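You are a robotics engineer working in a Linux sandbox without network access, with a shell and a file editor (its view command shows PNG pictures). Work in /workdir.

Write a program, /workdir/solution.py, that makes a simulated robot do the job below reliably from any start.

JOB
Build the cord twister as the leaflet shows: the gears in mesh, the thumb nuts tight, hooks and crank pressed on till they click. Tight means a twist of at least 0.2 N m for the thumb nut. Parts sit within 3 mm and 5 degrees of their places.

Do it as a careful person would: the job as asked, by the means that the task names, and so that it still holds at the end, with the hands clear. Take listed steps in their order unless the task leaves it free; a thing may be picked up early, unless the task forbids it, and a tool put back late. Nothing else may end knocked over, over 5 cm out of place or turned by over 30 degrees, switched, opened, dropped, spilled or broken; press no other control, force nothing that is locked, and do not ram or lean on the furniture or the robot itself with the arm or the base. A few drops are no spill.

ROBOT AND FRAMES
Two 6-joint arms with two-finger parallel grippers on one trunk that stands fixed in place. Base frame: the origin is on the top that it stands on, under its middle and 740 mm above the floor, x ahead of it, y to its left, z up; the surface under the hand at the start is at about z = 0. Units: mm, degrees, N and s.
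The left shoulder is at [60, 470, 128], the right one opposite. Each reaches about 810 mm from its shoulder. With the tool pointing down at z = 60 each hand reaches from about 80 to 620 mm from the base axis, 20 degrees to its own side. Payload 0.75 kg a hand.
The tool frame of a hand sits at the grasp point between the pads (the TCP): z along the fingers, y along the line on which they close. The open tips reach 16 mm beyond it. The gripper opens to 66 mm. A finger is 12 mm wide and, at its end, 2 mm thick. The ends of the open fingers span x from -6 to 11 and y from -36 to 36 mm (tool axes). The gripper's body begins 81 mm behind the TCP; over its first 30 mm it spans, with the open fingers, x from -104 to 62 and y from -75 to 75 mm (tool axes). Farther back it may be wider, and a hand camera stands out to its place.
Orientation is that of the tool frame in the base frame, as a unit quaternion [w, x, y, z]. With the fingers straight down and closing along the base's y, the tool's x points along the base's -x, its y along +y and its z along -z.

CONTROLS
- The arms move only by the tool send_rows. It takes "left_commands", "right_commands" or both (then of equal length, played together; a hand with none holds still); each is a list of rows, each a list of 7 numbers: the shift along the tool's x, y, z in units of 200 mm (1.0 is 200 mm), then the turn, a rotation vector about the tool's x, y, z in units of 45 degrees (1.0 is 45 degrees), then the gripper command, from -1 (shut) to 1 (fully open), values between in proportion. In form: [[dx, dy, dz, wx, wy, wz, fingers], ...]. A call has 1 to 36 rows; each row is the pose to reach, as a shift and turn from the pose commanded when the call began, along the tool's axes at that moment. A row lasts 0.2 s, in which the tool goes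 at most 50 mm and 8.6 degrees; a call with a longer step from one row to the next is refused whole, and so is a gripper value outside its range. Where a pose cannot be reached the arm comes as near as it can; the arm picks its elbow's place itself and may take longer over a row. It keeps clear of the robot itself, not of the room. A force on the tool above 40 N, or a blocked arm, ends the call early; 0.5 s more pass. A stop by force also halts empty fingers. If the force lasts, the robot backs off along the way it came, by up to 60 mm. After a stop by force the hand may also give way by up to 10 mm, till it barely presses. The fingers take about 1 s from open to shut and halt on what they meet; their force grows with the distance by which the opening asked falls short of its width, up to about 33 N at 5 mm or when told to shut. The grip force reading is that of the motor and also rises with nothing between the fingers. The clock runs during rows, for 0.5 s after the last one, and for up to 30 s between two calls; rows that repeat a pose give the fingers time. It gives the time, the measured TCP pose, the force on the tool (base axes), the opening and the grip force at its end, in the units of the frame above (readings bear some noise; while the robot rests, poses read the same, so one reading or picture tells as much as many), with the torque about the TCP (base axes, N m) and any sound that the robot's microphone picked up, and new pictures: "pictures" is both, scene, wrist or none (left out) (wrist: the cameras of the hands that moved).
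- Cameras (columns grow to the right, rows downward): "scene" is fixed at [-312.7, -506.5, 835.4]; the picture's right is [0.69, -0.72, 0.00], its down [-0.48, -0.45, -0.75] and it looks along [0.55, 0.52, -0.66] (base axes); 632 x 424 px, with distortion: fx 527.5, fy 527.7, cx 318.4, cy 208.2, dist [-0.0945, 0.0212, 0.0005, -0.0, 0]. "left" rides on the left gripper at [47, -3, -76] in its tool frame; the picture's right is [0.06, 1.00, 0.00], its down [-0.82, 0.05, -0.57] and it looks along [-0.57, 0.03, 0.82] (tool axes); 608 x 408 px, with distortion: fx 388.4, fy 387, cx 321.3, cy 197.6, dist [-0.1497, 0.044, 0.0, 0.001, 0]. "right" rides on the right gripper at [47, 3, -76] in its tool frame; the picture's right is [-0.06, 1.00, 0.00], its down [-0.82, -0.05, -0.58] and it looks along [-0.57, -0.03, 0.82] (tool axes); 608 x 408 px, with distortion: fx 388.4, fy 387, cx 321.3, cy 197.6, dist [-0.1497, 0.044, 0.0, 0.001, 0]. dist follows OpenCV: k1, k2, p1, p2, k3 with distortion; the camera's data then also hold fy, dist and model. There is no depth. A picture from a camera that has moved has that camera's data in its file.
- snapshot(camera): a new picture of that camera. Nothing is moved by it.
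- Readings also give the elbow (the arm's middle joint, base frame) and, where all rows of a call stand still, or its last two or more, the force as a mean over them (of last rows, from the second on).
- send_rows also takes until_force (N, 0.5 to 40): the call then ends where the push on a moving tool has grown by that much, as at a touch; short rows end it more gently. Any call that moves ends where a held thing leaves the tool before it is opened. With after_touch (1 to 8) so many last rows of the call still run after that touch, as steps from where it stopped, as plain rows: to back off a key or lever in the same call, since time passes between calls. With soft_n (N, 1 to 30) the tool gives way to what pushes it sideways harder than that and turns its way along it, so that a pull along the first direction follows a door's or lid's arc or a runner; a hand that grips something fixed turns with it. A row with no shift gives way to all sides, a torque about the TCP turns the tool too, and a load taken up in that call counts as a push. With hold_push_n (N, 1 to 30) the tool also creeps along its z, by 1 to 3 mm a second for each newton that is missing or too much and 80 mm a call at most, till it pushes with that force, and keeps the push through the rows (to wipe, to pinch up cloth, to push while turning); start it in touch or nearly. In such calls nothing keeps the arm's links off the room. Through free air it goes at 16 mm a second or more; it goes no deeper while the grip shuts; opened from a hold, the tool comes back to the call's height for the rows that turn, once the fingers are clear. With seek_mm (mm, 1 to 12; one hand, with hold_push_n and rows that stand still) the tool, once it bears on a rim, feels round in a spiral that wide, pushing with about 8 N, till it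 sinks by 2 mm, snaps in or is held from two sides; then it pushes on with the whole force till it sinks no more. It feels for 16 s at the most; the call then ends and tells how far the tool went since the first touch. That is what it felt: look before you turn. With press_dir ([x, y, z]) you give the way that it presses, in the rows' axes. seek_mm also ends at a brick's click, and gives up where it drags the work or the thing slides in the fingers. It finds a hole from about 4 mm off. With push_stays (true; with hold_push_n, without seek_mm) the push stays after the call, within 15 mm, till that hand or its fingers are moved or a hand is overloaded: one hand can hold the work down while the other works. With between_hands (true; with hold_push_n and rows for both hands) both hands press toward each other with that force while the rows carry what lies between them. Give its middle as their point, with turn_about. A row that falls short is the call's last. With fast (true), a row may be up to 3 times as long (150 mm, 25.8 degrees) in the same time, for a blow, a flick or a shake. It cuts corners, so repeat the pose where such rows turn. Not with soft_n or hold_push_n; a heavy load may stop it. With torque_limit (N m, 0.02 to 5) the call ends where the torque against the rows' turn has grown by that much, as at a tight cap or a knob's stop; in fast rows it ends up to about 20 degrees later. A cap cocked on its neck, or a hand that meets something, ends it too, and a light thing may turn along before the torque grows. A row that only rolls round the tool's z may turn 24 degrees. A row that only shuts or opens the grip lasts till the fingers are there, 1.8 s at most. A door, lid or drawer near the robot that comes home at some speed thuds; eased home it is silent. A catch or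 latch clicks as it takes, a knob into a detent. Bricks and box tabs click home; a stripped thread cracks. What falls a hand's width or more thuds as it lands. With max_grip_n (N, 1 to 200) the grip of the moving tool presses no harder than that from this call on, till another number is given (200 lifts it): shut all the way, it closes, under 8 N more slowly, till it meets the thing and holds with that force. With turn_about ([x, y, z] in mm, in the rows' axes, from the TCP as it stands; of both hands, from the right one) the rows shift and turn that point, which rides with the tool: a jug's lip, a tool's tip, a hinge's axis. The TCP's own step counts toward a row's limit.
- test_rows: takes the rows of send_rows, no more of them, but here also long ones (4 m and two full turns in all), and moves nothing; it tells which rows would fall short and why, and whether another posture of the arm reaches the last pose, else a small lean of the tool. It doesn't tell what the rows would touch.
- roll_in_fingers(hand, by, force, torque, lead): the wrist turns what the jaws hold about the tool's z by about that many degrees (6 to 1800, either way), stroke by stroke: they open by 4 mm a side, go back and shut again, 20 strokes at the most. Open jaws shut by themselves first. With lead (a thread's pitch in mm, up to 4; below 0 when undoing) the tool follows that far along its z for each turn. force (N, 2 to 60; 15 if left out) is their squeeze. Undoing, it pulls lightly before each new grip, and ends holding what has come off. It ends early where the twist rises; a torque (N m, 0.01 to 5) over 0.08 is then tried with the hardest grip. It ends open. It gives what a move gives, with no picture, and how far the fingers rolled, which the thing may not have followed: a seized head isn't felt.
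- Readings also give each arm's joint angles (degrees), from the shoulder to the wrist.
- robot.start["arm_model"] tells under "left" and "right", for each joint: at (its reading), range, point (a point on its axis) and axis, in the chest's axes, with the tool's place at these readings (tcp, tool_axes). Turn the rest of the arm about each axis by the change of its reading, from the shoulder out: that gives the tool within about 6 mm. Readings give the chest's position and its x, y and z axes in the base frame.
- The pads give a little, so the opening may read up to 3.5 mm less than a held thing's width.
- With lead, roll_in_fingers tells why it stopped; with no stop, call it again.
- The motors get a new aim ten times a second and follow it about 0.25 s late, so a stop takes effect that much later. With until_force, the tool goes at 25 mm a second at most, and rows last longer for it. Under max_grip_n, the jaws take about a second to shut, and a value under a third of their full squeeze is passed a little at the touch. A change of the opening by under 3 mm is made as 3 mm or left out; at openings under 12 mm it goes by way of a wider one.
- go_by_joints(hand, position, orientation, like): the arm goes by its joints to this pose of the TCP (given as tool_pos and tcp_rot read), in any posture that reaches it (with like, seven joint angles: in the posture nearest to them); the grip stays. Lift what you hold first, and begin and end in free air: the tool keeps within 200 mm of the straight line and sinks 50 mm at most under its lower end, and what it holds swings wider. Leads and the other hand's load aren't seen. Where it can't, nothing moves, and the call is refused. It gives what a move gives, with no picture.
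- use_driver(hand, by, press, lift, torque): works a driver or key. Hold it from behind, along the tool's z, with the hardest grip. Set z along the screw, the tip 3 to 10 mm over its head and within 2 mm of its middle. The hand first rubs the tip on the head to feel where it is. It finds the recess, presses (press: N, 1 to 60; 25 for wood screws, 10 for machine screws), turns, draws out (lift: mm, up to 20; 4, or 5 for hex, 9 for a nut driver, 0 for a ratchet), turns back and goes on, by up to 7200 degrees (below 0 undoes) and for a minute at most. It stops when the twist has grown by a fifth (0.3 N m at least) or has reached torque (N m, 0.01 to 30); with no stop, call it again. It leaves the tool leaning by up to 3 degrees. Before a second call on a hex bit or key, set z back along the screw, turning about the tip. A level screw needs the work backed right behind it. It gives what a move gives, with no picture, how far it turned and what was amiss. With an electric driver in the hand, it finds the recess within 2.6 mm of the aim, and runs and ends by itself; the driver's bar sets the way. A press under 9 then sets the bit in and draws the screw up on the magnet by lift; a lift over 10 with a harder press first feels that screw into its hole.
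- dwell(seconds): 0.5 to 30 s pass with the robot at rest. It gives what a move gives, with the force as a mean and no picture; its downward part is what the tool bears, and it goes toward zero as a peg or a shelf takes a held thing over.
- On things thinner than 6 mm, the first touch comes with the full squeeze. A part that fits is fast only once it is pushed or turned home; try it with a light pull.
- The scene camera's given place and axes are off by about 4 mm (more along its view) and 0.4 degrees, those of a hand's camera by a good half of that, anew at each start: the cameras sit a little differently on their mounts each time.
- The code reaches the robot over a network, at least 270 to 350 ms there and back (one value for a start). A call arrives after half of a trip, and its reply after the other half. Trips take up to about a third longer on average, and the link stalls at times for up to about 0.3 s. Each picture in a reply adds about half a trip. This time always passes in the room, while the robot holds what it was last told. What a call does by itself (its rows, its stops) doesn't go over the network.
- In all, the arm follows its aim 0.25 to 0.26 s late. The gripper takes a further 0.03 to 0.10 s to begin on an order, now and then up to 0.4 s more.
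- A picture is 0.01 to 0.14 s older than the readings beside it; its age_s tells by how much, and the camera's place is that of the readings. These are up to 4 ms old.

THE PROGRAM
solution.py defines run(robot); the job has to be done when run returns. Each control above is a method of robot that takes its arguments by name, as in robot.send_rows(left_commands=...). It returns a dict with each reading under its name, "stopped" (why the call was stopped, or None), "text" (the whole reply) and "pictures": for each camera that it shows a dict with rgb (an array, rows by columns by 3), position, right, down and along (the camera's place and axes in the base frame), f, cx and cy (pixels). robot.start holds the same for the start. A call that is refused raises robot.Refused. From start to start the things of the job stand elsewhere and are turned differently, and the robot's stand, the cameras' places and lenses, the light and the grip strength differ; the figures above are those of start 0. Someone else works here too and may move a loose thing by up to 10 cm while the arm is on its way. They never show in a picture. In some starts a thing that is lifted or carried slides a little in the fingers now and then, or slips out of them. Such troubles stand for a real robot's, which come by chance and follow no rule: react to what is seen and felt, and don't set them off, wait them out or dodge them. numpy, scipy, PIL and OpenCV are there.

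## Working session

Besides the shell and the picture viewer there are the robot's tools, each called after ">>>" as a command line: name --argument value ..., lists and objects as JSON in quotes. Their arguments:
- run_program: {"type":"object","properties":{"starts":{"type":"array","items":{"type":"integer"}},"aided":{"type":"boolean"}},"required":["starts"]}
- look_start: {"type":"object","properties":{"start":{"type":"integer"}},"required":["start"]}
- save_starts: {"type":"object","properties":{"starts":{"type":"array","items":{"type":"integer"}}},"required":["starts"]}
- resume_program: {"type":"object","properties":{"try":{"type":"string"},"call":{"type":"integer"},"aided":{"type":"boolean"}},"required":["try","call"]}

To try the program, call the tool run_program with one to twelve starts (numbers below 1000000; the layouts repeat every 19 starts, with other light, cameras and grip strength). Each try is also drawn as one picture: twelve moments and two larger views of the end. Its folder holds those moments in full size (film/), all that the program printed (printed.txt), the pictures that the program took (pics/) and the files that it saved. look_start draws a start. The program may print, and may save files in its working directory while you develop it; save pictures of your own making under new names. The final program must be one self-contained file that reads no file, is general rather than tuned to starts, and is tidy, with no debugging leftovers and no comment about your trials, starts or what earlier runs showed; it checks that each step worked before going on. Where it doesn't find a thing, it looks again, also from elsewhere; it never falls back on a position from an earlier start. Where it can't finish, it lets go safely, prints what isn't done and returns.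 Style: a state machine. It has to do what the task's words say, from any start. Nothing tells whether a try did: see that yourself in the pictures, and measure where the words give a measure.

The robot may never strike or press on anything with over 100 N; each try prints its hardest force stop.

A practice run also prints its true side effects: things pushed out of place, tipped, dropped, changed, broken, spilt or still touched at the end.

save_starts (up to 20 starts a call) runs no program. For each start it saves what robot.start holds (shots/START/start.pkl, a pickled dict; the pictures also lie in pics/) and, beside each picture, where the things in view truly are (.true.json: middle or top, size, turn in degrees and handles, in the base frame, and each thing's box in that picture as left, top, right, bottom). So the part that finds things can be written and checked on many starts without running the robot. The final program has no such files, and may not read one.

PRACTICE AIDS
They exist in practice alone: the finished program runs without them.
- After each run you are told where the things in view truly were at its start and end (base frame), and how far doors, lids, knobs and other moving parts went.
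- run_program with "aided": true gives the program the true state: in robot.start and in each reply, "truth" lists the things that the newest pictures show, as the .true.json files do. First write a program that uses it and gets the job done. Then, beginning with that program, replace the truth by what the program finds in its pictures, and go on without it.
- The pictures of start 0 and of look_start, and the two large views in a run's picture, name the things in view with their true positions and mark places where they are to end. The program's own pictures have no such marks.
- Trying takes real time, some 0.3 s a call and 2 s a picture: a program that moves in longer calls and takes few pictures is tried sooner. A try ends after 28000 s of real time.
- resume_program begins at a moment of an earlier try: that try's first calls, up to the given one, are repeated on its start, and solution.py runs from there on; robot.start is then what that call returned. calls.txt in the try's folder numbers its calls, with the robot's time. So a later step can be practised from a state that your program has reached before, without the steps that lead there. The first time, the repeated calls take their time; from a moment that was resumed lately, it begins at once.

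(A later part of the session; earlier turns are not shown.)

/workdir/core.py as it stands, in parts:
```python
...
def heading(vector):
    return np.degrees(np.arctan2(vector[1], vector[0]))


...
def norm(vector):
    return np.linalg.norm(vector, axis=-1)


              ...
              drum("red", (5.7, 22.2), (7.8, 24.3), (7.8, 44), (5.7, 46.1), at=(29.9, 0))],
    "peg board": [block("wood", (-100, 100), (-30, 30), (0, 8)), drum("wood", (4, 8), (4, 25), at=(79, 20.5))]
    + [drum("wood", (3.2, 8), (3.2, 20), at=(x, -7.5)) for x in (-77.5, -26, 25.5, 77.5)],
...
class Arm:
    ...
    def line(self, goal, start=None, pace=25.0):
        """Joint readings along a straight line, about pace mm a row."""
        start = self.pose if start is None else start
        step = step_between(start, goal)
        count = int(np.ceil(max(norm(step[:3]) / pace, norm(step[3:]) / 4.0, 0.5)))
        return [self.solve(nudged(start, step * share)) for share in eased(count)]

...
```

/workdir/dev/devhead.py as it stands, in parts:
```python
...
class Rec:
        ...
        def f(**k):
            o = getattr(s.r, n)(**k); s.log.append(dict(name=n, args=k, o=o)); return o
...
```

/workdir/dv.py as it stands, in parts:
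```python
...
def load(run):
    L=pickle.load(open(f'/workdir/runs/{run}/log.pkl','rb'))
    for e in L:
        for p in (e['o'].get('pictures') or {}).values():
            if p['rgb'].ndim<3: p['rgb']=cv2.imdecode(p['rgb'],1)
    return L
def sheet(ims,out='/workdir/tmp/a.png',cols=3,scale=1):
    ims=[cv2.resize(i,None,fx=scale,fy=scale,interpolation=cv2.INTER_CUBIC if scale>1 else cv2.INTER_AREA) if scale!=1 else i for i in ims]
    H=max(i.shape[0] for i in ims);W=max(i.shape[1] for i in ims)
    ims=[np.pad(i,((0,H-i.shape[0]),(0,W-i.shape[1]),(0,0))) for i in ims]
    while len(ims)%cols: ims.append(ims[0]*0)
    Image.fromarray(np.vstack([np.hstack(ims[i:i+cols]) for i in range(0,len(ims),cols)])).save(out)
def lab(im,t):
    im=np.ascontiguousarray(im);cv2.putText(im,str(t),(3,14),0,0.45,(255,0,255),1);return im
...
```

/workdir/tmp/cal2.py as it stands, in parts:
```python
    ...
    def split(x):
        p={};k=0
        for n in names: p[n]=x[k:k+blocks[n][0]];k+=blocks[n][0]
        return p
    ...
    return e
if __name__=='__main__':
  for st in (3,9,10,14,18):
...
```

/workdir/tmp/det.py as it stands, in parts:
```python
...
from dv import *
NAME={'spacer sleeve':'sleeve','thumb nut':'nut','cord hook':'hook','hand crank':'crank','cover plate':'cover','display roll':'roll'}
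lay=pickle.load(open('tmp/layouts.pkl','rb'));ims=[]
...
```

>>> run_program --starts '[0,1,2,4,5,6,7,8]' --aided true

```text
start 0: the program ran to its end; ended at 348 s after 122 calls; force stops 0; side effects: none; picture: runs/014_start0/film.png
truly, at the start (base frame, mm): twister base middle [315.0, 140.0, 29.0], turned -90.0 degrees; middle gear middle [382.0, 505.0, 11.0], turned 144.0 degrees; crank gear middle [150.0, 177.0, 21.0], turned -100.0 degrees; small gear middle [263.0, 445.0, 21.0], turned -137.0 degrees; spacer sleeve middle [252.0, 291.0, 13.0], turned 146.0 degrees; small gear middle [441.0, 153.0, 21.0], turned -147.0 degrees; spacer sleeve middle [228.0, 523.0, 13.0], turned -180.0 degrees; small gear middle [430.0, 321.0, 21.0], turned 6.0 degrees; spacer sleeve middle [147.0, 348.0, 13.0], turned 149.0 degrees; cover plate middle [150.0, -105.0, 13.0], turned -5.0 degrees; thumb nut middle [433.0, 89.0, 7.0], turned 26.0 degrees; cord hook middle [472.0, -211.0, 8.0], turned 113.0 degrees; thumb nut middle [360.0, 341.0, 7.0], turned -108.0 degrees; thumb nut middle [312.0, -213.0, 7.0], turned 123.0 degrees; cord hook middle [295.0, -59.0, 8.0], turned -78.0 degrees; hand crank middle [124.0, 82.0, 9.0], turned -136.0 degrees
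truly, at the end (base frame, mm): twister base middle [315.0, 140.0, 29.0], turned -90.0 degrees; middle gear middle [315.0, 115.0, 24.0], turned 91.0 degrees; crank gear middle [315.0, 175.0, 34.0], turned -67.0 degrees; small gear middle [315.0, 70.0, 34.0], turned -168.0 degrees; spacer sleeve middle [252.0, 291.0, 13.0], turned 146.0 degrees; small gear middle [430.0, 238.0, 21.0], turned -144.0 degrees; spacer sleeve middle [228.0, 523.0, 13.0], turned -180.0 degrees; small gear middle [354.0, 138.0, 34.0], turned 43.0 degrees; spacer sleeve middle [147.0, 348.0, 13.0], turned 149.0 degrees; cover plate middle [150.0, -105.0, 13.0], turned -5.0 degrees; thumb nut middle [433.0, 89.0, 7.0], turned 26.0 degrees; cord hook middle [472.0, -211.0, 8.0], turned 113.0 degrees; thumb nut middle [360.0, 341.0, 7.0], turned -108.0 degrees; thumb nut middle [312.0, -213.0, 7.0], turned 123.0 degrees; cord hook middle [295.0, -59.0, 8.0], turned -78.0 degrees; hand crank middle [124.0, 82.0, 9.0], turned -136.0 degrees
Traceback (most recent call last):
  File "solution.py", line 1460, in drive
    name = state.__name__; state = state()
                                   ~~~~~^^
  File "solution.py", line 1266, in locate
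    self.relook(self.shots, 10)
    ~~~~~~~~~~~^^^^^^^^^^^^^^^^
  File "solution.py", line 1258, in relook
    raise Trouble(f"the {kind} is not where it was")
<run_path>.Trouble: the small gear is not where it was

start 1: the program ran to its end; ended at 397 s after 151 calls; force stops 0; side effects: none; picture: runs/014_start1/film.png
truly, at the start (base frame, mm): twister base middle [315.0, 140.0, 29.0], turned -90.0 degrees; middle gear middle [314.0, 379.0, 11.0], turned 88.0 degrees; crank gear middle [59.0, 316.0, 21.0], turned -66.0 degrees; small gear middle [399.0, 341.0, 21.0], turned 156.0 degrees; spacer sleeve middle [367.0, 455.0, 13.0], turned 164.0 degrees; small gear middle [316.0, 295.0, 21.0], turned -73.0 degrees; spacer sleeve middle [409.0, 402.0, 13.0], turned -33.0 degrees; small gear middle [233.0, 327.0, 21.0], turned 132.0 degrees; spacer sleeve middle [203.0, 468.0, 13.0], turned -29.0 degrees; cover plate middle [257.0, -96.0, 13.0], turned -91.0 degrees; thumb nut middle [203.0, 112.0, 7.0], turned -74.0 degrees; cord hook middle [497.0, -135.0, 8.0], turned -32.0 degrees; thumb nut middle [464.0, 171.0, 7.0], turned -29.0 degrees; cord hook middle [141.0, 46.0, 8.0], turned -127.0 degrees; thumb nut middle [439.0, 37.0, 7.0], turned 49.0 degrees; cord hook middle [469.0, -67.0, 8.0], turned 56.0 degrees
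truly, at the end (base frame, mm): twister base middle [315.0, 140.0, 29.0], turned -90.0 degrees; middle gear middle [315.0, 115.0, 24.0], turned 45.0 degrees; crank gear middle [315.0, 176.0, 34.0], turned -22.0 degrees; small gear middle [276.0, 138.0, 34.0], turned 105.0 degrees; spacer sleeve middle [367.0, 455.0, 13.0], turned 164.0 degrees; small gear middle [354.0, 138.0, 34.0], turned -76.0 degrees; spacer sleeve middle [409.0, 402.0, 13.0], turned -33.0 degrees; small gear middle [315.0, 69.0, 34.0], turned 105.0 degrees; spacer sleeve middle [186.0, 538.0, 13.0], turned -26.0 degrees; cover plate middle [257.0, -96.0, 13.0], turned -91.0 degrees; thumb nut middle [203.0, 112.0, 7.0], turned -74.0 degrees; cord hook middle [497.0, -135.0, 8.0], turned -32.0 degrees; thumb nut middle [464.0, 171.0, 7.0], turned -29.0 degrees; cord hook middle [141.0, 46.0, 8.0], turned -127.0 degrees; thumb nut middle [439.0, 37.0, 7.0], turned 49.0 degrees; cord hook middle [469.0, -67.0, 8.0], turned 56.0 degrees
Traceback (most recent call last):
  File "solution.py", line 1460, in drive
    name = state.__name__; state = state()
                                   ~~~~~^^
  File "solution.py", line 1280, in grasp
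    raise Trouble(f"the {part.kind} is not in the fingers")
<run_path>.Trouble: the sleeve is not in the fingers

start 2: the program ran to its end; ended at 495 s after 196 calls; force stops 0; side effects: none; picture: runs/014_start2/film.png
truly, at the start (base frame, mm): twister base middle [317.0, 149.0, 29.0], turned -107.0 degrees; middle gear middle [363.0, 489.0, 11.0], turned -108.0 degrees; crank gear middle [40.0, 275.0, 21.0], turned 130.0 degrees; small gear middle [201.0, 469.0, 21.0], turned 76.0 degrees; spacer sleeve middle [191.0, 191.0, 13.0], turned 152.0 degrees; small gear middle [167.0, 133.0, 21.0], turned -96.0 degrees; spacer sleeve middle [385.0, 301.0, 13.0], turned 134.0 degrees; small gear middle [283.0, 421.0, 21.0], turned -56.0 degrees; spacer sleeve middle [120.0, 231.0, 13.0], turned -177.0 degrees; cover plate middle [157.0, -194.0, 13.0], turned 178.0 degrees; thumb nut middle [94.0, 60.0, 7.0], turned -64.0 degrees; cord hook middle [447.0, 49.0, 8.0], turned -130.0 degrees; thumb nut middle [166.0, 240.0, 7.0], turned -139.0 degrees; cord hook middle [246.0, -11.0, 8.0], turned -158.0 degrees; thumb nut middle [259.0, 313.0, 7.0], turned 50.0 degrees; cord hook middle [355.0, -13.0, 9.0], turned 50.0 degrees
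truly, at the end (base frame, mm): twister base middle [317.0, 149.0, 29.0], turned -107.0 degrees; middle gear middle [310.0, 125.0, 24.0], turned -167.0 degrees; crank gear middle [327.0, 183.0, 34.0], turned 171.0 degrees; small gear middle [354.0, 136.0, 34.0], turned 28.0 degrees; spacer sleeve middle [350.0, 79.0, 24.0], turned 161.0 degrees; small gear middle [279.0, 159.0, 34.0], turned -63.0 degrees; spacer sleeve middle [342.0, 234.0, 24.0], turned 113.0 degrees; small gear middle [296.0, 82.0, 34.0], turned -152.0 degrees; spacer sleeve middle [250.0, 109.0, 24.0], turned -167.0 degrees; cover plate middle [157.0, -194.0, 13.0], turned 178.0 degrees; thumb nut middle [94.0, 60.0, 7.0], turned -64.0 degrees; cord hook middle [447.0, 49.0, 8.0], turned -130.0 degrees; thumb nut middle [166.0, 240.0, 7.0], turned -139.0 degrees; cord hook middle [246.0, -11.0, 8.0], turned -158.0 degrees; thumb nut middle [259.0, 313.0, 7.0], turned 50.0 degrees; cord hook middle [355.0, -13.0, 9.0], turned 50.0 degrees
built 8 calls 197

start 4: the program ran to its end; ended at 472 s after 191 calls; force stops 0; side effects: none; picture: runs/014_start4/film.png
truly, at the start (base frame, mm): twister base middle [335.0, 126.0, 29.0], turned -90.0 degrees; middle gear middle [229.0, 328.0, 11.0], turned -178.0 degrees; crank gear middle [473.0, 423.0, 21.0], turned 99.0 degrees; small gear middle [247.0, 473.0, 21.0], turned -166.0 degrees; spacer sleeve middle [370.0, 272.0, 13.0], turned -10.0 degrees; small gear middle [323.0, 510.0, 21.0], turned -133.0 degrees; spacer sleeve middle [295.0, 400.0, 13.0], turned -7.0 degrees; small gear middle [141.0, 133.0, 21.0], turned 128.0 degrees; spacer sleeve middle [162.0, 198.0, 13.0], turned 58.0 degrees; cover plate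 middle [139.0, -72.0, 13.0], turned 87.0 degrees; thumb nut middle [221.0, 99.0, 7.0], turned -115.0 degrees; cord hook middle [299.0, -53.0, 8.0], turned -120.0 degrees; thumb nut middle [131.0, 245.0, 7.0], turned -135.0 degrees; cord hook middle [523.0, -109.0, 8.0], turned 158.0 degrees; thumb nut middle [83.0, 327.0, 7.0], turned 164.0 degrees; cord hook middle [306.0, -104.0, 8.0], turned -176.0 degrees
truly, at the end (base frame, mm): twister base middle [335.0, 126.0, 29.0], turned -90.0 degrees; middle gear middle [334.0, 101.0, 24.0], turned -179.0 degrees; crank gear middle [334.0, 161.0, 34.0], turned 22.0 degrees; small gear middle [335.0, 56.0, 34.0], turned 134.0 degrees; spacer sleeve middle [387.0, 69.0, 24.0], turned -25.0 degrees; small gear middle [374.0, 124.0, 34.0], turned 163.0 degrees; spacer sleeve middle [335.0, 214.0, 24.0], turned -36.0 degrees; small gear middle [295.0, 124.0, 34.0], turned 160.0 degrees; spacer sleeve middle [282.0, 68.0, 24.0], turned 74.0 degrees; cover plate middle [139.0, -72.0, 13.0], turned 87.0 degrees; thumb nut middle [221.0, 99.0, 7.0], turned -115.0 degrees; cord hook middle [299.0, -53.0, 8.0], turned -120.0 degrees; thumb nut middle [131.0, 245.0, 7.0], turned -135.0 degrees; cord hook middle [523.0, -109.0, 8.0], turned 158.0 degrees; thumb nut middle [83.0, 327.0, 7.0], turned 164.0 degrees; cord hook middle [306.0, -104.0, 8.0], turned -176.0 degrees
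built 8 calls 192

start 5: the program ran to its end; ended at 523 s after 215 calls; force stops 0; side effects: none; picture: runs/014_start5/film.png
truly, at the start (base frame, mm): twister base middle [299.0, 150.0, 29.0], turned -87.0 degrees; middle gear middle [246.0, 372.0, 11.0], turned -152.0 degrees; crank gear middle [359.0, 456.0, 21.0], turned -45.0 degrees; small gear middle [477.0, 381.0, 21.0], turned 63.0 degrees; spacer sleeve middle [412.0, 144.0, 13.0], turned -71.0 degrees; small gear middle [374.0, 305.0, 21.0], turned 48.0 degrees; spacer sleeve middle [132.0, 325.0, 13.0], turned -9.0 degrees; small gear middle [441.0, 317.0, 21.0], turned -32.0 degrees; spacer sleeve middle [420.0, 251.0, 13.0], turned -36.0 degrees; cover plate middle [200.0, -146.0, 13.0], turned -159.0 degrees; thumb nut middle [461.0, 248.0, 7.0], turned -89.0 degrees; cord hook middle [467.0, 177.0, 8.0], turned -31.0 degrees; thumb nut middle [72.0, 220.0, 7.0], turned -76.0 degrees; cord hook middle [150.0, 240.0, 8.0], turned 3.0 degrees; thumb nut middle [450.0, 89.0, 7.0], turned 135.0 degrees; cord hook middle [140.0, 145.0, 8.0], turned 113.0 degrees
truly, at the end (base frame, mm): twister base middle [299.0, 150.0, 29.0], turned -87.0 degrees; middle gear middle [300.0, 126.0, 24.0], turned -177.0 degrees; crank gear middle [297.0, 186.0, 34.0], turned -93.0 degrees; small gear middle [260.0, 146.0, 34.0], turned 141.0 degrees; spacer sleeve middle [250.0, 90.0, 24.0], turned -78.0 degrees; small gear middle [303.0, 80.0, 34.0], turned -12.0 degrees; spacer sleeve middle [293.0, 239.0, 24.0], turned 12.0 degrees; small gear middle [338.0, 150.0, 34.0], turned 110.0 degrees; spacer sleeve middle [353.0, 95.0, 24.0], turned -19.0 degrees; cover plate middle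 [200.0, -146.0, 13.0], turned -159.0 degrees; thumb nut middle [461.0, 248.0, 7.0], turned -89.0 degrees; thumb nut middle [72.0, 220.0, 7.0], turned -76.0 degrees; cord hook middle [150.0, 240.0, 8.0], turned 3.0 degrees; thumb nut middle [450.0, 89.0, 7.0], turned 135.0 degrees; cord hook middle [140.0, 145.0, 8.0], turned 113.0 degrees; hand crank middle [244.0, -12.0, 9.0], turned -167.0 degrees
built 8 calls 216

start 6: the program ran to its end; ended at 242 s after 59 calls; force stops 0; side effects: none; picture: runs/014_start6/film.png
truly, at the start (base frame, mm): twister base middle [318.0, 92.0, 29.0], turned -87.0 degrees; middle gear middle [132.0, 80.0, 11.0], turned 121.0 degrees; crank gear middle [143.0, 317.0, 21.0], turned 74.0 degrees; small gear middle [288.0, 407.0, 21.0], turned -151.0 degrees; spacer sleeve middle [261.0, 281.0, 13.0], turned -173.0 degrees; small gear middle [115.0, 237.0, 21.0], turned 110.0 degrees; spacer sleeve middle [320.0, 236.0, 13.0], turned 170.0 degrees; small gear middle [391.0, 410.0, 21.0], turned -26.0 degrees; spacer sleeve middle [449.0, 91.0, 13.0], turned 134.0 degrees; cover plate middle [208.0, -183.0, 13.0], turned 52.0 degrees; thumb nut middle [463.0, 220.0, 7.0], turned 50.0 degrees; cord hook middle [343.0, -270.0, 8.0], turned -137.0 degrees; thumb nut middle [425.0, 157.0, 7.0], turned -86.0 degrees; cord hook middle [462.0, 45.0, 8.0], turned -118.0 degrees; thumb nut middle [349.0, 320.0, 7.0], turned 12.0 degrees; cord hook middle [544.0, -226.0, 8.0], turned -80.0 degrees
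truly, at the end (base frame, mm): twister base middle [318.0, 92.0, 29.0], turned -87.0 degrees; middle gear middle [320.0, 66.0, 24.0], turned 138.0 degrees; crank gear middle [65.0, 301.0, 21.0], turned 72.0 degrees; small gear middle [288.0, 407.0, 21.0], turned -151.0 degrees; spacer sleeve middle [261.0, 281.0, 13.0], turned -173.0 degrees; small gear middle [115.0, 237.0, 21.0], turned 110.0 degrees; spacer sleeve middle [320.0, 236.0, 13.0], turned 170.0 degrees; small gear middle [391.0, 410.0, 21.0], turned -26.0 degrees; spacer sleeve middle [449.0, 91.0, 13.0], turned 134.0 degrees; cover plate middle [208.0, -183.0, 13.0], turned 52.0 degrees; thumb nut middle [463.0, 220.0, 7.0], turned 50.0 degrees; cord hook middle [343.0, -270.0, 8.0], turned -137.0 degrees; thumb nut middle [425.0, 157.0, 7.0], turned -86.0 degrees; cord hook middle [462.0, 45.0, 8.0], turned -118.0 degrees; thumb nut middle [349.0, 320.0, 7.0], turned 12.0 degrees; hand crank middle [513.0, -150.0, 9.0], turned 171.0 degrees
Traceback (most recent call last):
  File "solution.py", line 1460, in drive
    name = state.__name__; state = state()
                                   ~~~~~^^
  File "solution.py", line 1266, in locate
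    self.relook(self.shots, 10)
    ~~~~~~~~~~~^^^^^^^^^^^^^^^^
  File "solution.py", line 1258, in relook
    raise Trouble(f"the {kind} is not where it was")
<run_path>.Trouble: the crank gear is not where it was

start 7: the program ran to its end; ended at 324 s after 111 calls; force stops 0; side effects: none; picture: runs/014_start7/film.png
truly, at the start (base frame, mm): twister base middle [311.0, 89.0, 29.0], turned -88.0 degrees; middle gear middle [285.0, 470.0, 11.0], turned 167.0 degrees; crank gear middle [162.0, 295.0, 21.0], turned -104.0 degrees; small gear middle [575.0, 339.0, 21.0], turned 120.0 degrees; spacer sleeve middle [259.0, 306.0, 13.0], turned 169.0 degrees; small gear middle [379.0, 305.0, 21.0], turned -110.0 degrees; spacer sleeve middle [476.0, 279.0, 13.0], turned -72.0 degrees; small gear middle [383.0, 245.0, 21.0], turned 166.0 degrees; spacer sleeve middle [467.0, 186.0, 13.0], turned 129.0 degrees; cover plate middle [193.0, -159.0, 13.0], turned 143.0 degrees; thumb nut middle [91.0, 200.0, 7.0], turned 84.0 degrees; cord hook middle [437.0, 97.0, 8.0], turned -54.0 degrees; thumb nut middle [310.0, 283.0, 7.0], turned -179.0 degrees; cord hook middle [503.0, -235.0, 8.0], turned 153.0 degrees; thumb nut middle [198.0, 13.0, 7.0], turned -123.0 degrees; cord hook middle [340.0, -286.0, 8.0], turned 159.0 degrees
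truly, at the end (base frame, mm): twister base middle [311.0, 89.0, 29.0], turned -88.0 degrees; middle gear middle [312.0, 64.0, 24.0], turned 106.0 degrees; crank gear middle [310.0, 125.0, 34.0], turned -96.0 degrees; small gear middle [575.0, 339.0, 21.0], turned 120.0 degrees; spacer sleeve middle [259.0, 306.0, 13.0], turned 169.0 degrees; small gear middle [313.0, 19.0, 34.0], turned -135.0 degrees; spacer sleeve middle [476.0, 279.0, 13.0], turned -72.0 degrees; small gear middle [350.0, 88.0, 34.0], turned 136.0 degrees; spacer sleeve middle [467.0, 186.0, 13.0], turned 129.0 degrees; cover plate middle [193.0, -159.0, 13.0], turned 143.0 degrees; thumb nut middle [91.0, 200.0, 7.0], turned 84.0 degrees; cord hook middle [437.0, 97.0, 8.0], turned -54.0 degrees; cord hook middle [503.0, -235.0, 8.0], turned 153.0 degrees; thumb nut middle [198.0, 13.0, 7.0], turned -123.0 degrees; cord hook middle [340.0, -286.0, 8.0], turned 159.0 degrees; hand crank middle [458.0, -134.0, 9.0], turned 0.0 degrees
Traceback (most recent call last):
  File "solution.py", line 1460, in drive
    name = state.__name__; state = state()
                                   ~~~~~^^
  File "solution.py", line 1174, in choose
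    raise Trouble(f"no {self.step.kind} is to be seen")
<run_path>.Trouble: no small gear is to be seen

start 8: the program ran to its end; ended at 446 s after 160 calls; force stops 0; side effects: none; picture: runs/014_start8/film.png
truly, at the start (base frame, mm): twister base middle [291.0, 143.0, 29.0], turned -87.0 degrees; middle gear middle [433.0, 100.0, 11.0], turned 91.0 degrees; crank gear middle [562.0, 411.0, 21.0], turned -55.0 degrees; small gear middle [281.0, 391.0, 21.0], turned 58.0 degrees; spacer sleeve middle [127.0, 365.0, 13.0], turned 129.0 degrees; small gear middle [410.0, 431.0, 21.0], turned 123.0 degrees; spacer sleeve middle [462.0, 341.0, 13.0], turned 159.0 degrees; small gear middle [214.0, 489.0, 21.0], turned 162.0 degrees; spacer sleeve middle [214.0, 337.0, 13.0], turned 53.0 degrees; cover plate middle [272.0, -121.0, 13.0], turned -83.0 degrees; thumb nut middle [67.0, 155.0, 7.0], turned 68.0 degrees; cord hook middle [416.0, 209.0, 8.0], turned -4.0 degrees; thumb nut middle [120.0, 114.0, 7.0], turned 123.0 degrees; cord hook middle [151.0, -10.0, 8.0], turned 90.0 degrees; thumb nut middle [175.0, 277.0, 7.0], turned 4.0 degrees; cord hook middle [76.0, -28.0, 8.0], turned 165.0 degrees
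truly, at the end (base frame, mm): twister base middle [291.0, 143.0, 29.0], turned -87.0 degrees; middle gear middle [293.0, 118.0, 24.0], turned 109.0 degrees; crank gear middle [289.0, 178.0, 34.0], turned -109.0 degrees; small gear middle [295.0, 73.0, 34.0], turned 16.0 degrees; spacer sleeve middle [127.0, 365.0, 13.0], turned 129.0 degrees; small gear middle [252.0, 138.0, 34.0], turned 76.0 degrees; spacer sleeve middle [462.0, 341.0, 13.0], turned 159.0 degrees; small gear middle [331.0, 143.0, 34.0], turned 166.0 degrees; spacer sleeve middle [286.0, 231.0, 24.0], turned 37.0 degrees; cover plate middle [272.0, -121.0, 13.0], turned -83.0 degrees; thumb nut middle [67.0, 155.0, 7.0], turned 68.0 degrees; cord hook middle [416.0, 209.0, 8.0], turned -4.0 degrees; thumb nut middle [120.0, 114.0, 7.0], turned 123.0 degrees; cord hook middle [151.0, -10.0, 8.0], turned 90.0 degrees; thumb nut middle [175.0, 277.0, 7.0], turned 4.0 degrees; cord hook middle [76.0, -28.0, 8.0], turned 165.0 degrees
Traceback (most recent call last):
  File "solution.py", line 1460, in drive
    name = state.__name__; state = state()
                                   ~~~~~^^
  File "solution.py", line 1280, in grasp
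    raise Trouble(f"the {part.kind} is not in the fingers")
<run_path>.Trouble: the sleeve is not in the fingers
```

```bash
cd /workdir; cat tmp/ps.txt
```

```text
USER       PID %CPU %MEM    VSZ   RSS TTY      STAT START   TIME COMMAND
               total        used        free      shared  buff/cache   available
Mem:            3984        2041        1826          13         338        1942
Swap:              0           0           0
```

```bash
cd /workdir && tail -n 14 runs/014_start1/notes.txt | head -6 | cut -c1-200; tail -n 14 runs/014_start8/notes.txt | head -6| cut -c1-200; cat > tmp/cmp.py <<'EOF'
from dv import *
import re
NAMES={'twister base':'base','middle gear':'middle gear','crank gear':'crank gear','small gear':'small gear','spacer sleeve':'sleeve','cover plate':'cover','thumb nut':'nut','cord hook':'hook','hand crank':'crank','peg board':'peg board','display roll':'roll'}
def truths(L,n=41):
    T=[]
    for e in L[:n]:
        for t in e['o'].get('truth',[]) or []:
            m=np.array(t.get('middle',t.get('top')))
            if not any(t['name']==u['name'] and norm(m-np.array(u.get('middle',u.get('top'))))<8 for u in T): T.append(t)
    return T
if __name__=='__main__':
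  for run in sys.argv[1:]:
    L=pickle.load(open(f'runs/{run}/log.pkl','rb'));line=[l for l in open(f'runs/{run}/notes.txt') if ' things ' in l][0]
    n=int(line.split()[0]);F=eval(line[line.index('[('):line.index(')]')+2]);T=[t for t in truths(L,n+1) if t['name'] in NAMES and t['name']!='twister base']
    out=[];used=set()
    for t in T:
        m=np.array(t.get('middle',t.get('top')));c=[(norm((np.array(f[1])-m)[:2]),i) for i,f in enumerate(F) if f[0]==NAMES[t['name']]]
        d,i=min(c) if c else (999,0)
        if d<20: used.add(i)
        else: out.append('MISS %s %s'%(NAMES[t['name']],m))
    out+=['FALSE %s'%(f,) for i,f in enumerate(F) if i not in used]
    print(run,len(T),out)
EOF
python3 tmp/cmp.py 014_start{0,1,2,4,5,6,7,8} 008_start{3,9}
```

```text
144 PLAN left sleeve t=384
144  choice left [0, 0, 0.0] 30 None cpu 0.1
144 LOCATE left sleeve t=384
145  relook sleeve 0.91 [201.37 463.65  13.85] moved [-0.26  0.37 -0.49] tilt 0.1 n031
145 GRASP left sleeve t=389
147  relook sleeve 0.91 [201.42 463.66  13.66] moved [ 0.06  0.01 -0.19] tilt 0.1 n032
154 PLAN left sleeve t=434
154  choice left [315, -15, 0.0] 30 None cpu 0.1
154 LOCATE left sleeve t=434
155  relook sleeve 0.86 [134.26 365.75  12.8 ] moved [0.99 0.42 0.46] tilt 0.1 n037
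155 GRASP left sleeve t=438
157  relook sleeve 0.94 [134.25 365.71  13.16] moved [-0.01 -0.04  0.36] tilt 0.3 n038Traceback (most recent call last):
  File "/workdir/tmp/cmp.py", line 14, in <module>
    n=int(line.split()[0]);F=eval(line[line.index('[('):line.index(')]')+2]);T=[t for t in truths(L,n+1) if t['name'] in NAMES and t['name']!='twister base']
                                                                                           ~~~~~~^^^^^^^
  File "/workdir/tmp/cmp.py", line 9, in truths
    if not any(t['name']==u['name'] and norm(m-np.array(u.get('middle',u.get('top'))))<8 for u in T): T.append(t)
           ~~~^^^^^^^^^^^^^^^^^^^^^^^^^^^^^^^^^^^^^^^^^^^^^^^^^^^^^^^^^^^^^^^^^^^^^^^^^^^^^^^^^^^^^^
  File "/workdir/tmp/cmp.py", line 9, in <genexpr>
    if not any(t['name']==u['name'] and norm(m-np.array(u.get('middle',u.get('top'))))<8 for u in T): T.append(t)
                                             ~^~~~~~~~~~~~~~~~~~~~~~~~~~~~~~~~~~~~~~~
TypeError: unsupported operand type(s) for -: 'NoneType' and 'NoneType'
```

```bash
cd /workdir && grep gripped runs/014_start*/notes.txt | awk '{printf "%s ", $3} END {print ""}'; grep gripped runs/014_start8/notes.txt | tail -1;  python3 - <<'EOF'
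from dv import *
L=pickle.load(open(f'runs/014_start8/log.pkl','rb'))
for t in L[5]['o']['truth']: print(t)
for e in L[-5:]: print(e['name'],e['o']['left_tool_pos'],e['o']['left_finger_gap'],e['o']['left_grip_force'],e['o']['left_ft_force'],e['o']['time'],e['o']['left_joint angles'])
EOF
```

```text
22.8 22.6 18.7 18.8 22.8 22.4 18.8 18.8 18.8 0.0 22.7 23.0 18.9 18.9 18.4 14.3 14.6 14.6 23.0 22.4 18.6 18.6 18.6 14.6 14.6 14.9 22.8 23.0 18.7 18.7 19.0 14.9 14.6 14.4 22.6 22.8 23.1 18.9 19.0 22.4 22.8 18.5 18.7 18.7 14.6 0.0 
160  gripped 0.0
{'name': 'twister base', 'centre': [291.0, 143.0, 29.0], 'size': [210.0, 140.0, 57.0], 'yaw': -87.0, 'tilt': 0, 'foot_top_z': [0.0, 58.0]}
{'name': 'middle gear', 'centre': [433.0, 100.0, 11.0], 'size': [64.0, 64.0, 22.0], 'yaw': 91.0, 'tilt': 0, 'foot_top_z': [0.0, 22.0]}
{'name': 'crank gear', 'centre': [562.0, 411.0, 21.0], 'size': [64.0, 64.0, 42.0], 'yaw': -55.0, 'tilt': 0, 'foot_top_z': [0.0, 42.0]}
{'name': 'small gear', 'centre': [281.0, 391.0, 21.0], 'size': [34.0, 34.0, 42.0], 'yaw': 58.0, 'tilt': 0, 'foot_top_z': [0.0, 42.0]}
{'name': 'spacer sleeve', 'centre': [127.0, 365.0, 13.0], 'size': [16.0, 16.0, 25.0], 'yaw': 129.0, 'tilt': 0, 'foot_top_z': [0.0, 25.0]}
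{'name': 'small gear', 'centre': [410.0, 431.0, 21.0], 'size': [34.0, 34.0, 42.0], 'yaw': 123.0, 'tilt': 0, 'foot_top_z': [0.0, 42.0]}
{'name': 'spacer sleeve', 'centre': [462.0, 341.0, 13.0], 'size': [16.0, 16.0, 25.0], 'yaw': 159.0, 'tilt': 0, 'foot_top_z': [0.0, 25.0]}
{'name': 'small gear', 'centre': [214.0, 489.0, 21.0], 'size': [34.0, 34.0, 42.0], 'yaw': 162.0, 'tilt': 0, 'foot_top_z': [0.0, 42.0]}
{'name': 'spacer sleeve', 'centre': [214.0, 337.0, 13.0], 'size': [16.0, 16.0, 25.0], 'yaw': 53.0, 'tilt': 0, 'foot_top_z': [0.0, 25.0]}
{'name': 'cover plate', 'centre': [272.0, -121.0, 13.0], 'size': [190.0, 132.0, 25.0], 'yaw': -83.0, 'tilt': 0, 'foot_top_z': [0.0, 25.0]}
{'name': 'thumb nut', 'centre': [67.0, 155.0, 7.0], 'size': [26.0, 26.0, 13.0], 'yaw': 68.0, 'tilt': 0, 'foot_top_z': [0.0, 13.0]}
{'name': 'cord hook', 'centre': [416.0, 209.0, 8.0], 'size': [19.0, 16.0, 42.0], 'yaw': -4.0, 'tilt': 90, 'foot_top_z': [-5.0, 20.0]}
{'name': 'thumb nut', 'centre': [120.0, 114.0, 7.0], 'size': [26.0, 26.0, 13.0], 'yaw': 123.0, 'tilt': 0, 'foot_top_z': [0.0, 13.0]}
{'name': 'cord hook', 'centre': [151.0, -10.0, 8.0], 'size': [19.0, 16.0, 42.0], 'yaw': 90.0, 'tilt': 90, 'foot_top_z': [-2.0, 18.0]}
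{'name': 'thumb nut', 'centre': [175.0, 277.0, 7.0], 'size': [26.0, 26.0, 13.0], 'yaw': 4.0, 'tilt': 0, 'foot_top_z': [0.0, 13.0]}
{'name': 'cord hook', 'centre': [76.0, -28.0, 8.0], 'size': [19.0, 16.0, 42.0], 'yaw': 165.0, 'tilt': 90, 'foot_top_z': [-5.0, 20.0]}
send_rows [130.7, 365.9, 100.9] 29.6 0.0 [1.1, -0.8, 2.6] 439.9 [49.7, -27.7, 0.0, 143.4, 3.9, 81.5, 2.0]
send_rows [130.5, 365.8, 99.6] 29.6 0.0 [-0.6, -1.4, 3.4] 441.1 [49.7, -27.6, 0.0, 143.6, 3.9, 81.1, 2.0]
send_rows [130.4, 365.9, 99.4] 29.6 0.0 [0.6, -1.8, 1.8] 442.4 [49.7, -27.6, 0.0, 143.6, 3.9, 81.1, 2.0]
send_rows [130.4, 366.0, 99.3] 29.6 0.1 [-0.5, 0.2, 2.2] 443.5 [49.7, -27.6, 0.0, 143.6, 3.9, 81.1, 2.0]
send_rows [130.8, 365.9, 98.9] 0.0 25.4 [-1.2, -0.4, 1.4] 445.4 [49.4, -27.5, 0.0, 143.7, 4.1, 81.0, 1.5]
```

```bash
cd /workdir && sed -i "s/t.get('middle',t.get('top'))/t['centre']/g; s/u.get('middle',u.get('top'))/u['centre']/g" tmp/cmp.py && python3 tmp/cmp.py 014_start{0,1,2,4,5,6,7,8} 008_start{3,9}; python3 - <<'EOF'
from dv import *
L=pickle.load(open(f'runs/014_start8/log.pkl','rb'))
for e in L[-7:-3]: print(e['o']['text'][:420],{k:v for k,v in e['o'].items() if k not in L[5]['o']},'\n')
import re
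for r in glob.glob('runs/014*/log.pkl'):
    L=pickle.load(open(r,'rb'));print(r,[(i,e['o']['text'].split('time:')[0][:150]) for i,e in enumerate(L[1:],1) if not e['o']['text'].startswith('time')][:6])
EOF
```

```text
014_start0 16 ["FALSE ('peg board', [400.0, -101.0, 13.0], 0.97)", "FALSE ('roll', [399.0, -307.0, 48.0], 0.63)"]
014_start1 15 ['MISS nut [203. 112.   7.]', "FALSE ('peg board', [396.0, -103.0, 11.0], 0.97)", "FALSE ('roll', [396.0, -308.0, 45.0], 0.86)", "FALSE ('crank', [137.0, -216.0, 9.0], 0.81)", "FALSE ('nut', [227.0, -313.0, 7.0], 0.88)"]
014_start2 15 ["FALSE ('peg board', [396.0, -98.0, 13.0], 0.95)", "FALSE ('roll', [396.0, -305.0, 47.0], 0.72)", "FALSE ('crank', [526.0, -238.0, 11.0], 0.96)"]
014_start4 15 ['MISS hook [299. -53.   8.]', "FALSE ('peg board', [407.0, -101.0, 12.0], 0.96)", "FALSE ('roll', [403.0, -305.0, 47.0], 0.7)", "FALSE ('crank', [435.0, -172.0, 14.0], 0.8)", "FALSE ('hook', [650.0, 364.0, 8.0], 0.53)"]
014_start5 16 ['MISS hook [467. 177.   8.]', "FALSE ('peg board', [398.0, -100.0, 12.0], 1.0)", "FALSE ('roll', [398.0, -304.0, 47.0], 0.67)", "FALSE ('hook', [40.0, -27.0, 9.0], 0.51)"]
014_start6 16 ["FALSE ('peg board', [396.0, -150.0, 12.0], 0.97)"]
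014_start7 16 ['MISS small gear [575. 339.  21.]', 'MISS sleeve [476. 279.  13.]', 'MISS hook [437.  97.   8.]', 'MISS hook [ 503. -235.    8.]', "FALSE ('peg board', [399.0, -149.0, 13.0], 0.92)", "FALSE ('roll', [397.0, -175.0, 48.0], 0.47)", "FALSE ('hook', [42.0, -27.0, 9.0], 0.43)"]
014_start8 15 ["FALSE ('peg board', [394.0, -123.0, 13.0], 0.95)", "FALSE ('roll', [395.0, -311.0, 47.0], 0.67)", "FALSE ('crank', [442.0, -148.0, 10.0], 0.74)"]
008_start3 16 ["FALSE ('peg board', [371.0, -135.0, 12.0], 0.88)", "FALSE ('roll', [401.0, -306.0, 47.0], 0.67)"]
008_start9 15 ['MISS hook [421. -54.  16.]', "FALSE ('peg board', [425.0, -10.0, 12.0], 0.98)", "FALSE ('roll', [394.0, -307.0, 48.0], 0.69)", "FALSE ('crank', [511.0, -252.0, 9.0], 0.95)", "FALSE ('hook', [445.0, -25.0, 6.0], 0.55)"]
time: 434.4
left_tool_pos: [253.4, 200.7, 137.5]
left_tcp_rot: [-0.099, 0.466, 0.879, 0.025]
left_ft_force: [-3.6, 5.3, -1.0]
left_mean force: [-3.29, 4.44, -1.23]
left_torque: [-0.02, -0.07, 0.08]
left_finger_gap: 65.6
left_grip_force: 0.0
left_joint angles: [52.9, 4.9, 0.0, 102.3, 2.3, 84.4, -3.5]
left_elbow: [111.0, 402.1, 422.1]
right_tool_pos: [277.4, -418.5, 216.0]
right_tcp_rot: [0.021, -0.026, 0.999, -0.008]
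 {} 

time: 438.1
left_tool_pos: [130.9, 365.5, 101.4]
left_tcp_rot: [-0.147, 0.391, 0.908, 0.035]
left_ft_force: [-0.6, -1.0, 1.9]
left_torque: [0.1, 0.01, 0.04]
left_finger_gap: 65.6
left_grip_force: 0.0
left_joint angles: [49.7, -27.7, 0.0, 143.2, 3.9, 81.5, 2.0]
left_elbow: [3.9, 536.0, 420.8]
left hand out of reach, approached as far as the arm can: row 11 (row 11: the arm would meet the robot's body; short by 17.0 mm {'left hand out of reach, approached as far as the arm can': "row 11 (row 11: the arm would meet the robot's body; short by 17.0 mm and 0.0 degrees)"} 

time: 439.9
left_tool_pos: [130.7, 365.9, 100.9]
left_tcp_rot: [-0.148, 0.391, 0.908, 0.035]
left_ft_force: [1.1, -0.8, 2.6]
left_torque: [0.02, 0.02, -0.07]
left_finger_gap: 29.6
left_grip_force: 0.0
left_joint angles: [49.7, -27.7, 0.0, 143.4, 3.9, 81.5, 2.0]
left_elbow: [3.9, 536.0, 420.8]
left hand out of reach, approached as far as the arm can: row 1 (row 1: the arm would meet the robot's body; short by 18.0 mm  {'left hand out of reach, approached as far as the arm can': "row 1 (row 1: the arm would meet the robot's body; short by 18.0 mm and 0.0 degrees)"} 

time: 441.1
left_tool_pos: [130.5, 365.8, 99.6]
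left_tcp_rot: [-0.147, 0.39, 0.908, 0.036]
left_ft_force: [-0.6, -1.4, 3.4]
left_torque: [0.09, 0.03, -0.06]
left_finger_gap: 29.6
left_grip_force: 0.0
left_joint angles: [49.7, -27.6, 0.0, 143.6, 3.9, 81.1, 2.0]
left_elbow: [4.0, 536.0, 421.9]
left hand out of reach, approached as far as the arm can: row 1 (row 1: the arm would meet the robot's body; short by 13.0 mm a {'left hand out of reach, approached as far as the arm can': "row 1 (row 1: the arm would meet the robot's body; short by 13.0 mm and 0.0 degrees)"} 

runs/014_start6/log.pkl []
runs/014_start5/log.pkl []
runs/014_start1/log.pkl []
runs/014_start8/log.pkl []
runs/014_start2/log.pkl []
runs/014_start4/log.pkl []
runs/014_start0/log.pkl []
runs/014_start7/log.pkl []
```

```bash
cd /workdir && cat > tmp/v.py <<'EOF'
from dv import *
run=sys.argv[1];L=load(run);ims=[]
for i in sys.argv[2:]:
    for k,p in L[int(i)]['o']['pictures'].items():
        if int(i) or k=='scene': ims.append(lab(p['rgb'].copy() if k=='scene' else p['rgb'][::-1,::-1].copy(),i))
sheet(ims,cols=2 if len(ims)<5 else 3,scale=1 if len(ims)<5 else 0.8)
EOF
python3 tmp/v.py 014_start7 0 1 2 3 ; python3 - <<'EOF'
from dv import *
for r in sorted(glob.glob('runs/014*/state_[34][0-9].pkl')):
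    d=pickle.load(open(r,'rb'))[0];l=d['leaflet'];print(r,None if l is None else (l[:3,3],heading(l[:,0])))
EOF
```

```text
runs/014_start0/state_39.pkl (array([498., 154.,   0.]), np.float64(-6.000000000000001))
runs/014_start0/state_40.pkl (array([498., 154.,   0.]), np.float64(-6.000000000000001))
runs/014_start0/state_41.pkl (array([498., 154.,   0.]), np.float64(-6.000000000000001))
runs/014_start0/state_47.pkl (array([498., 154.,   0.]), np.float64(-6.000000000000001))
runs/014_start0/state_48.pkl (array([498., 154.,   0.]), np.float64(-6.000000000000001))
runs/014_start1/state_40.pkl (array([504., 148.,   0.]), np.float64(0.0))
runs/014_start1/state_41.pkl (array([504., 148.,   0.]), np.float64(0.0))
runs/014_start1/state_42.pkl (array([504., 148.,   0.]), np.float64(0.0))
runs/014_start1/state_48.pkl (array([504., 148.,   0.]), np.float64(0.0))
runs/014_start1/state_49.pkl (array([504., 148.,   0.]), np.float64(0.0))
runs/014_start2/state_40.pkl (array([498., 142.,   0.]), np.float64(0.0))
runs/014_start2/state_41.pkl (array([498., 142.,   0.]), np.float64(0.0))
runs/014_start2/state_42.pkl (array([498., 142.,   0.]), np.float64(0.0))
runs/014_start2/state_49.pkl (array([498., 142.,   0.]), np.float64(0.0))
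runs/014_start4/state_40.pkl (array([510., 148.,   0.]), np.float64(0.0))
runs/014_start4/state_41.pkl (array([510., 148.,   0.]), np.float64(0.0))
runs/014_start4/state_42.pkl (array([510., 148.,   0.]), np.float64(0.0))
runs/014_start4/state_48.pkl (array([510., 148.,   0.]), np.float64(0.0))
runs/014_start4/state_49.pkl (array([510., 148.,   0.]), np.float64(0.0))
runs/014_start5/state_40.pkl (array([498., 118.,   0.]), np.float64(6.000000000000001))
runs/014_start5/state_41.pkl (array([498., 118.,   0.]), np.float64(6.000000000000001))
runs/014_start5/state_42.pkl (array([498., 118.,   0.]), np.float64(6.000000000000001))
runs/014_start5/state_48.pkl (array([498., 118.,   0.]), np.float64(6.000000000000001))
runs/014_start5/state_49.pkl (array([498., 118.,   0.]), np.float64(6.000000000000001))
runs/014_start6/state_40.pkl (array([504., 184.,   0.]), np.float64(-9.0))
runs/014_start6/state_41.pkl (array([504., 184.,   0.]), np.float64(-9.0))
runs/014_start6/state_42.pkl (array([504., 184.,   0.]), np.float64(-9.0))
runs/014_start6/state_48.pkl (array([504., 184.,   0.]), np.float64(-9.0))
runs/014_start6/state_49.pkl (array([504., 184.,   0.]), np.float64(-9.0))
runs/014_start7/state_39.pkl None
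runs/014_start7/state_40.pkl None
runs/014_start7/state_41.pkl None
runs/014_start7/state_47.pkl None
runs/014_start7/state_48.pkl None
runs/014_start8/state_40.pkl (array([510.,  76.,   0.]), np.float64(-3.0000000000000004))
runs/014_start8/state_41.pkl (array([510.,  76.,   0.]), np.float64(-3.0000000000000004))
runs/014_start8/state_42.pkl (array([510.,  76.,   0.]), np.float64(-3.0000000000000004))
runs/014_start8/state_49.pkl (array([510.,  76.,   0.]), np.float64(-3.0000000000000004))
```

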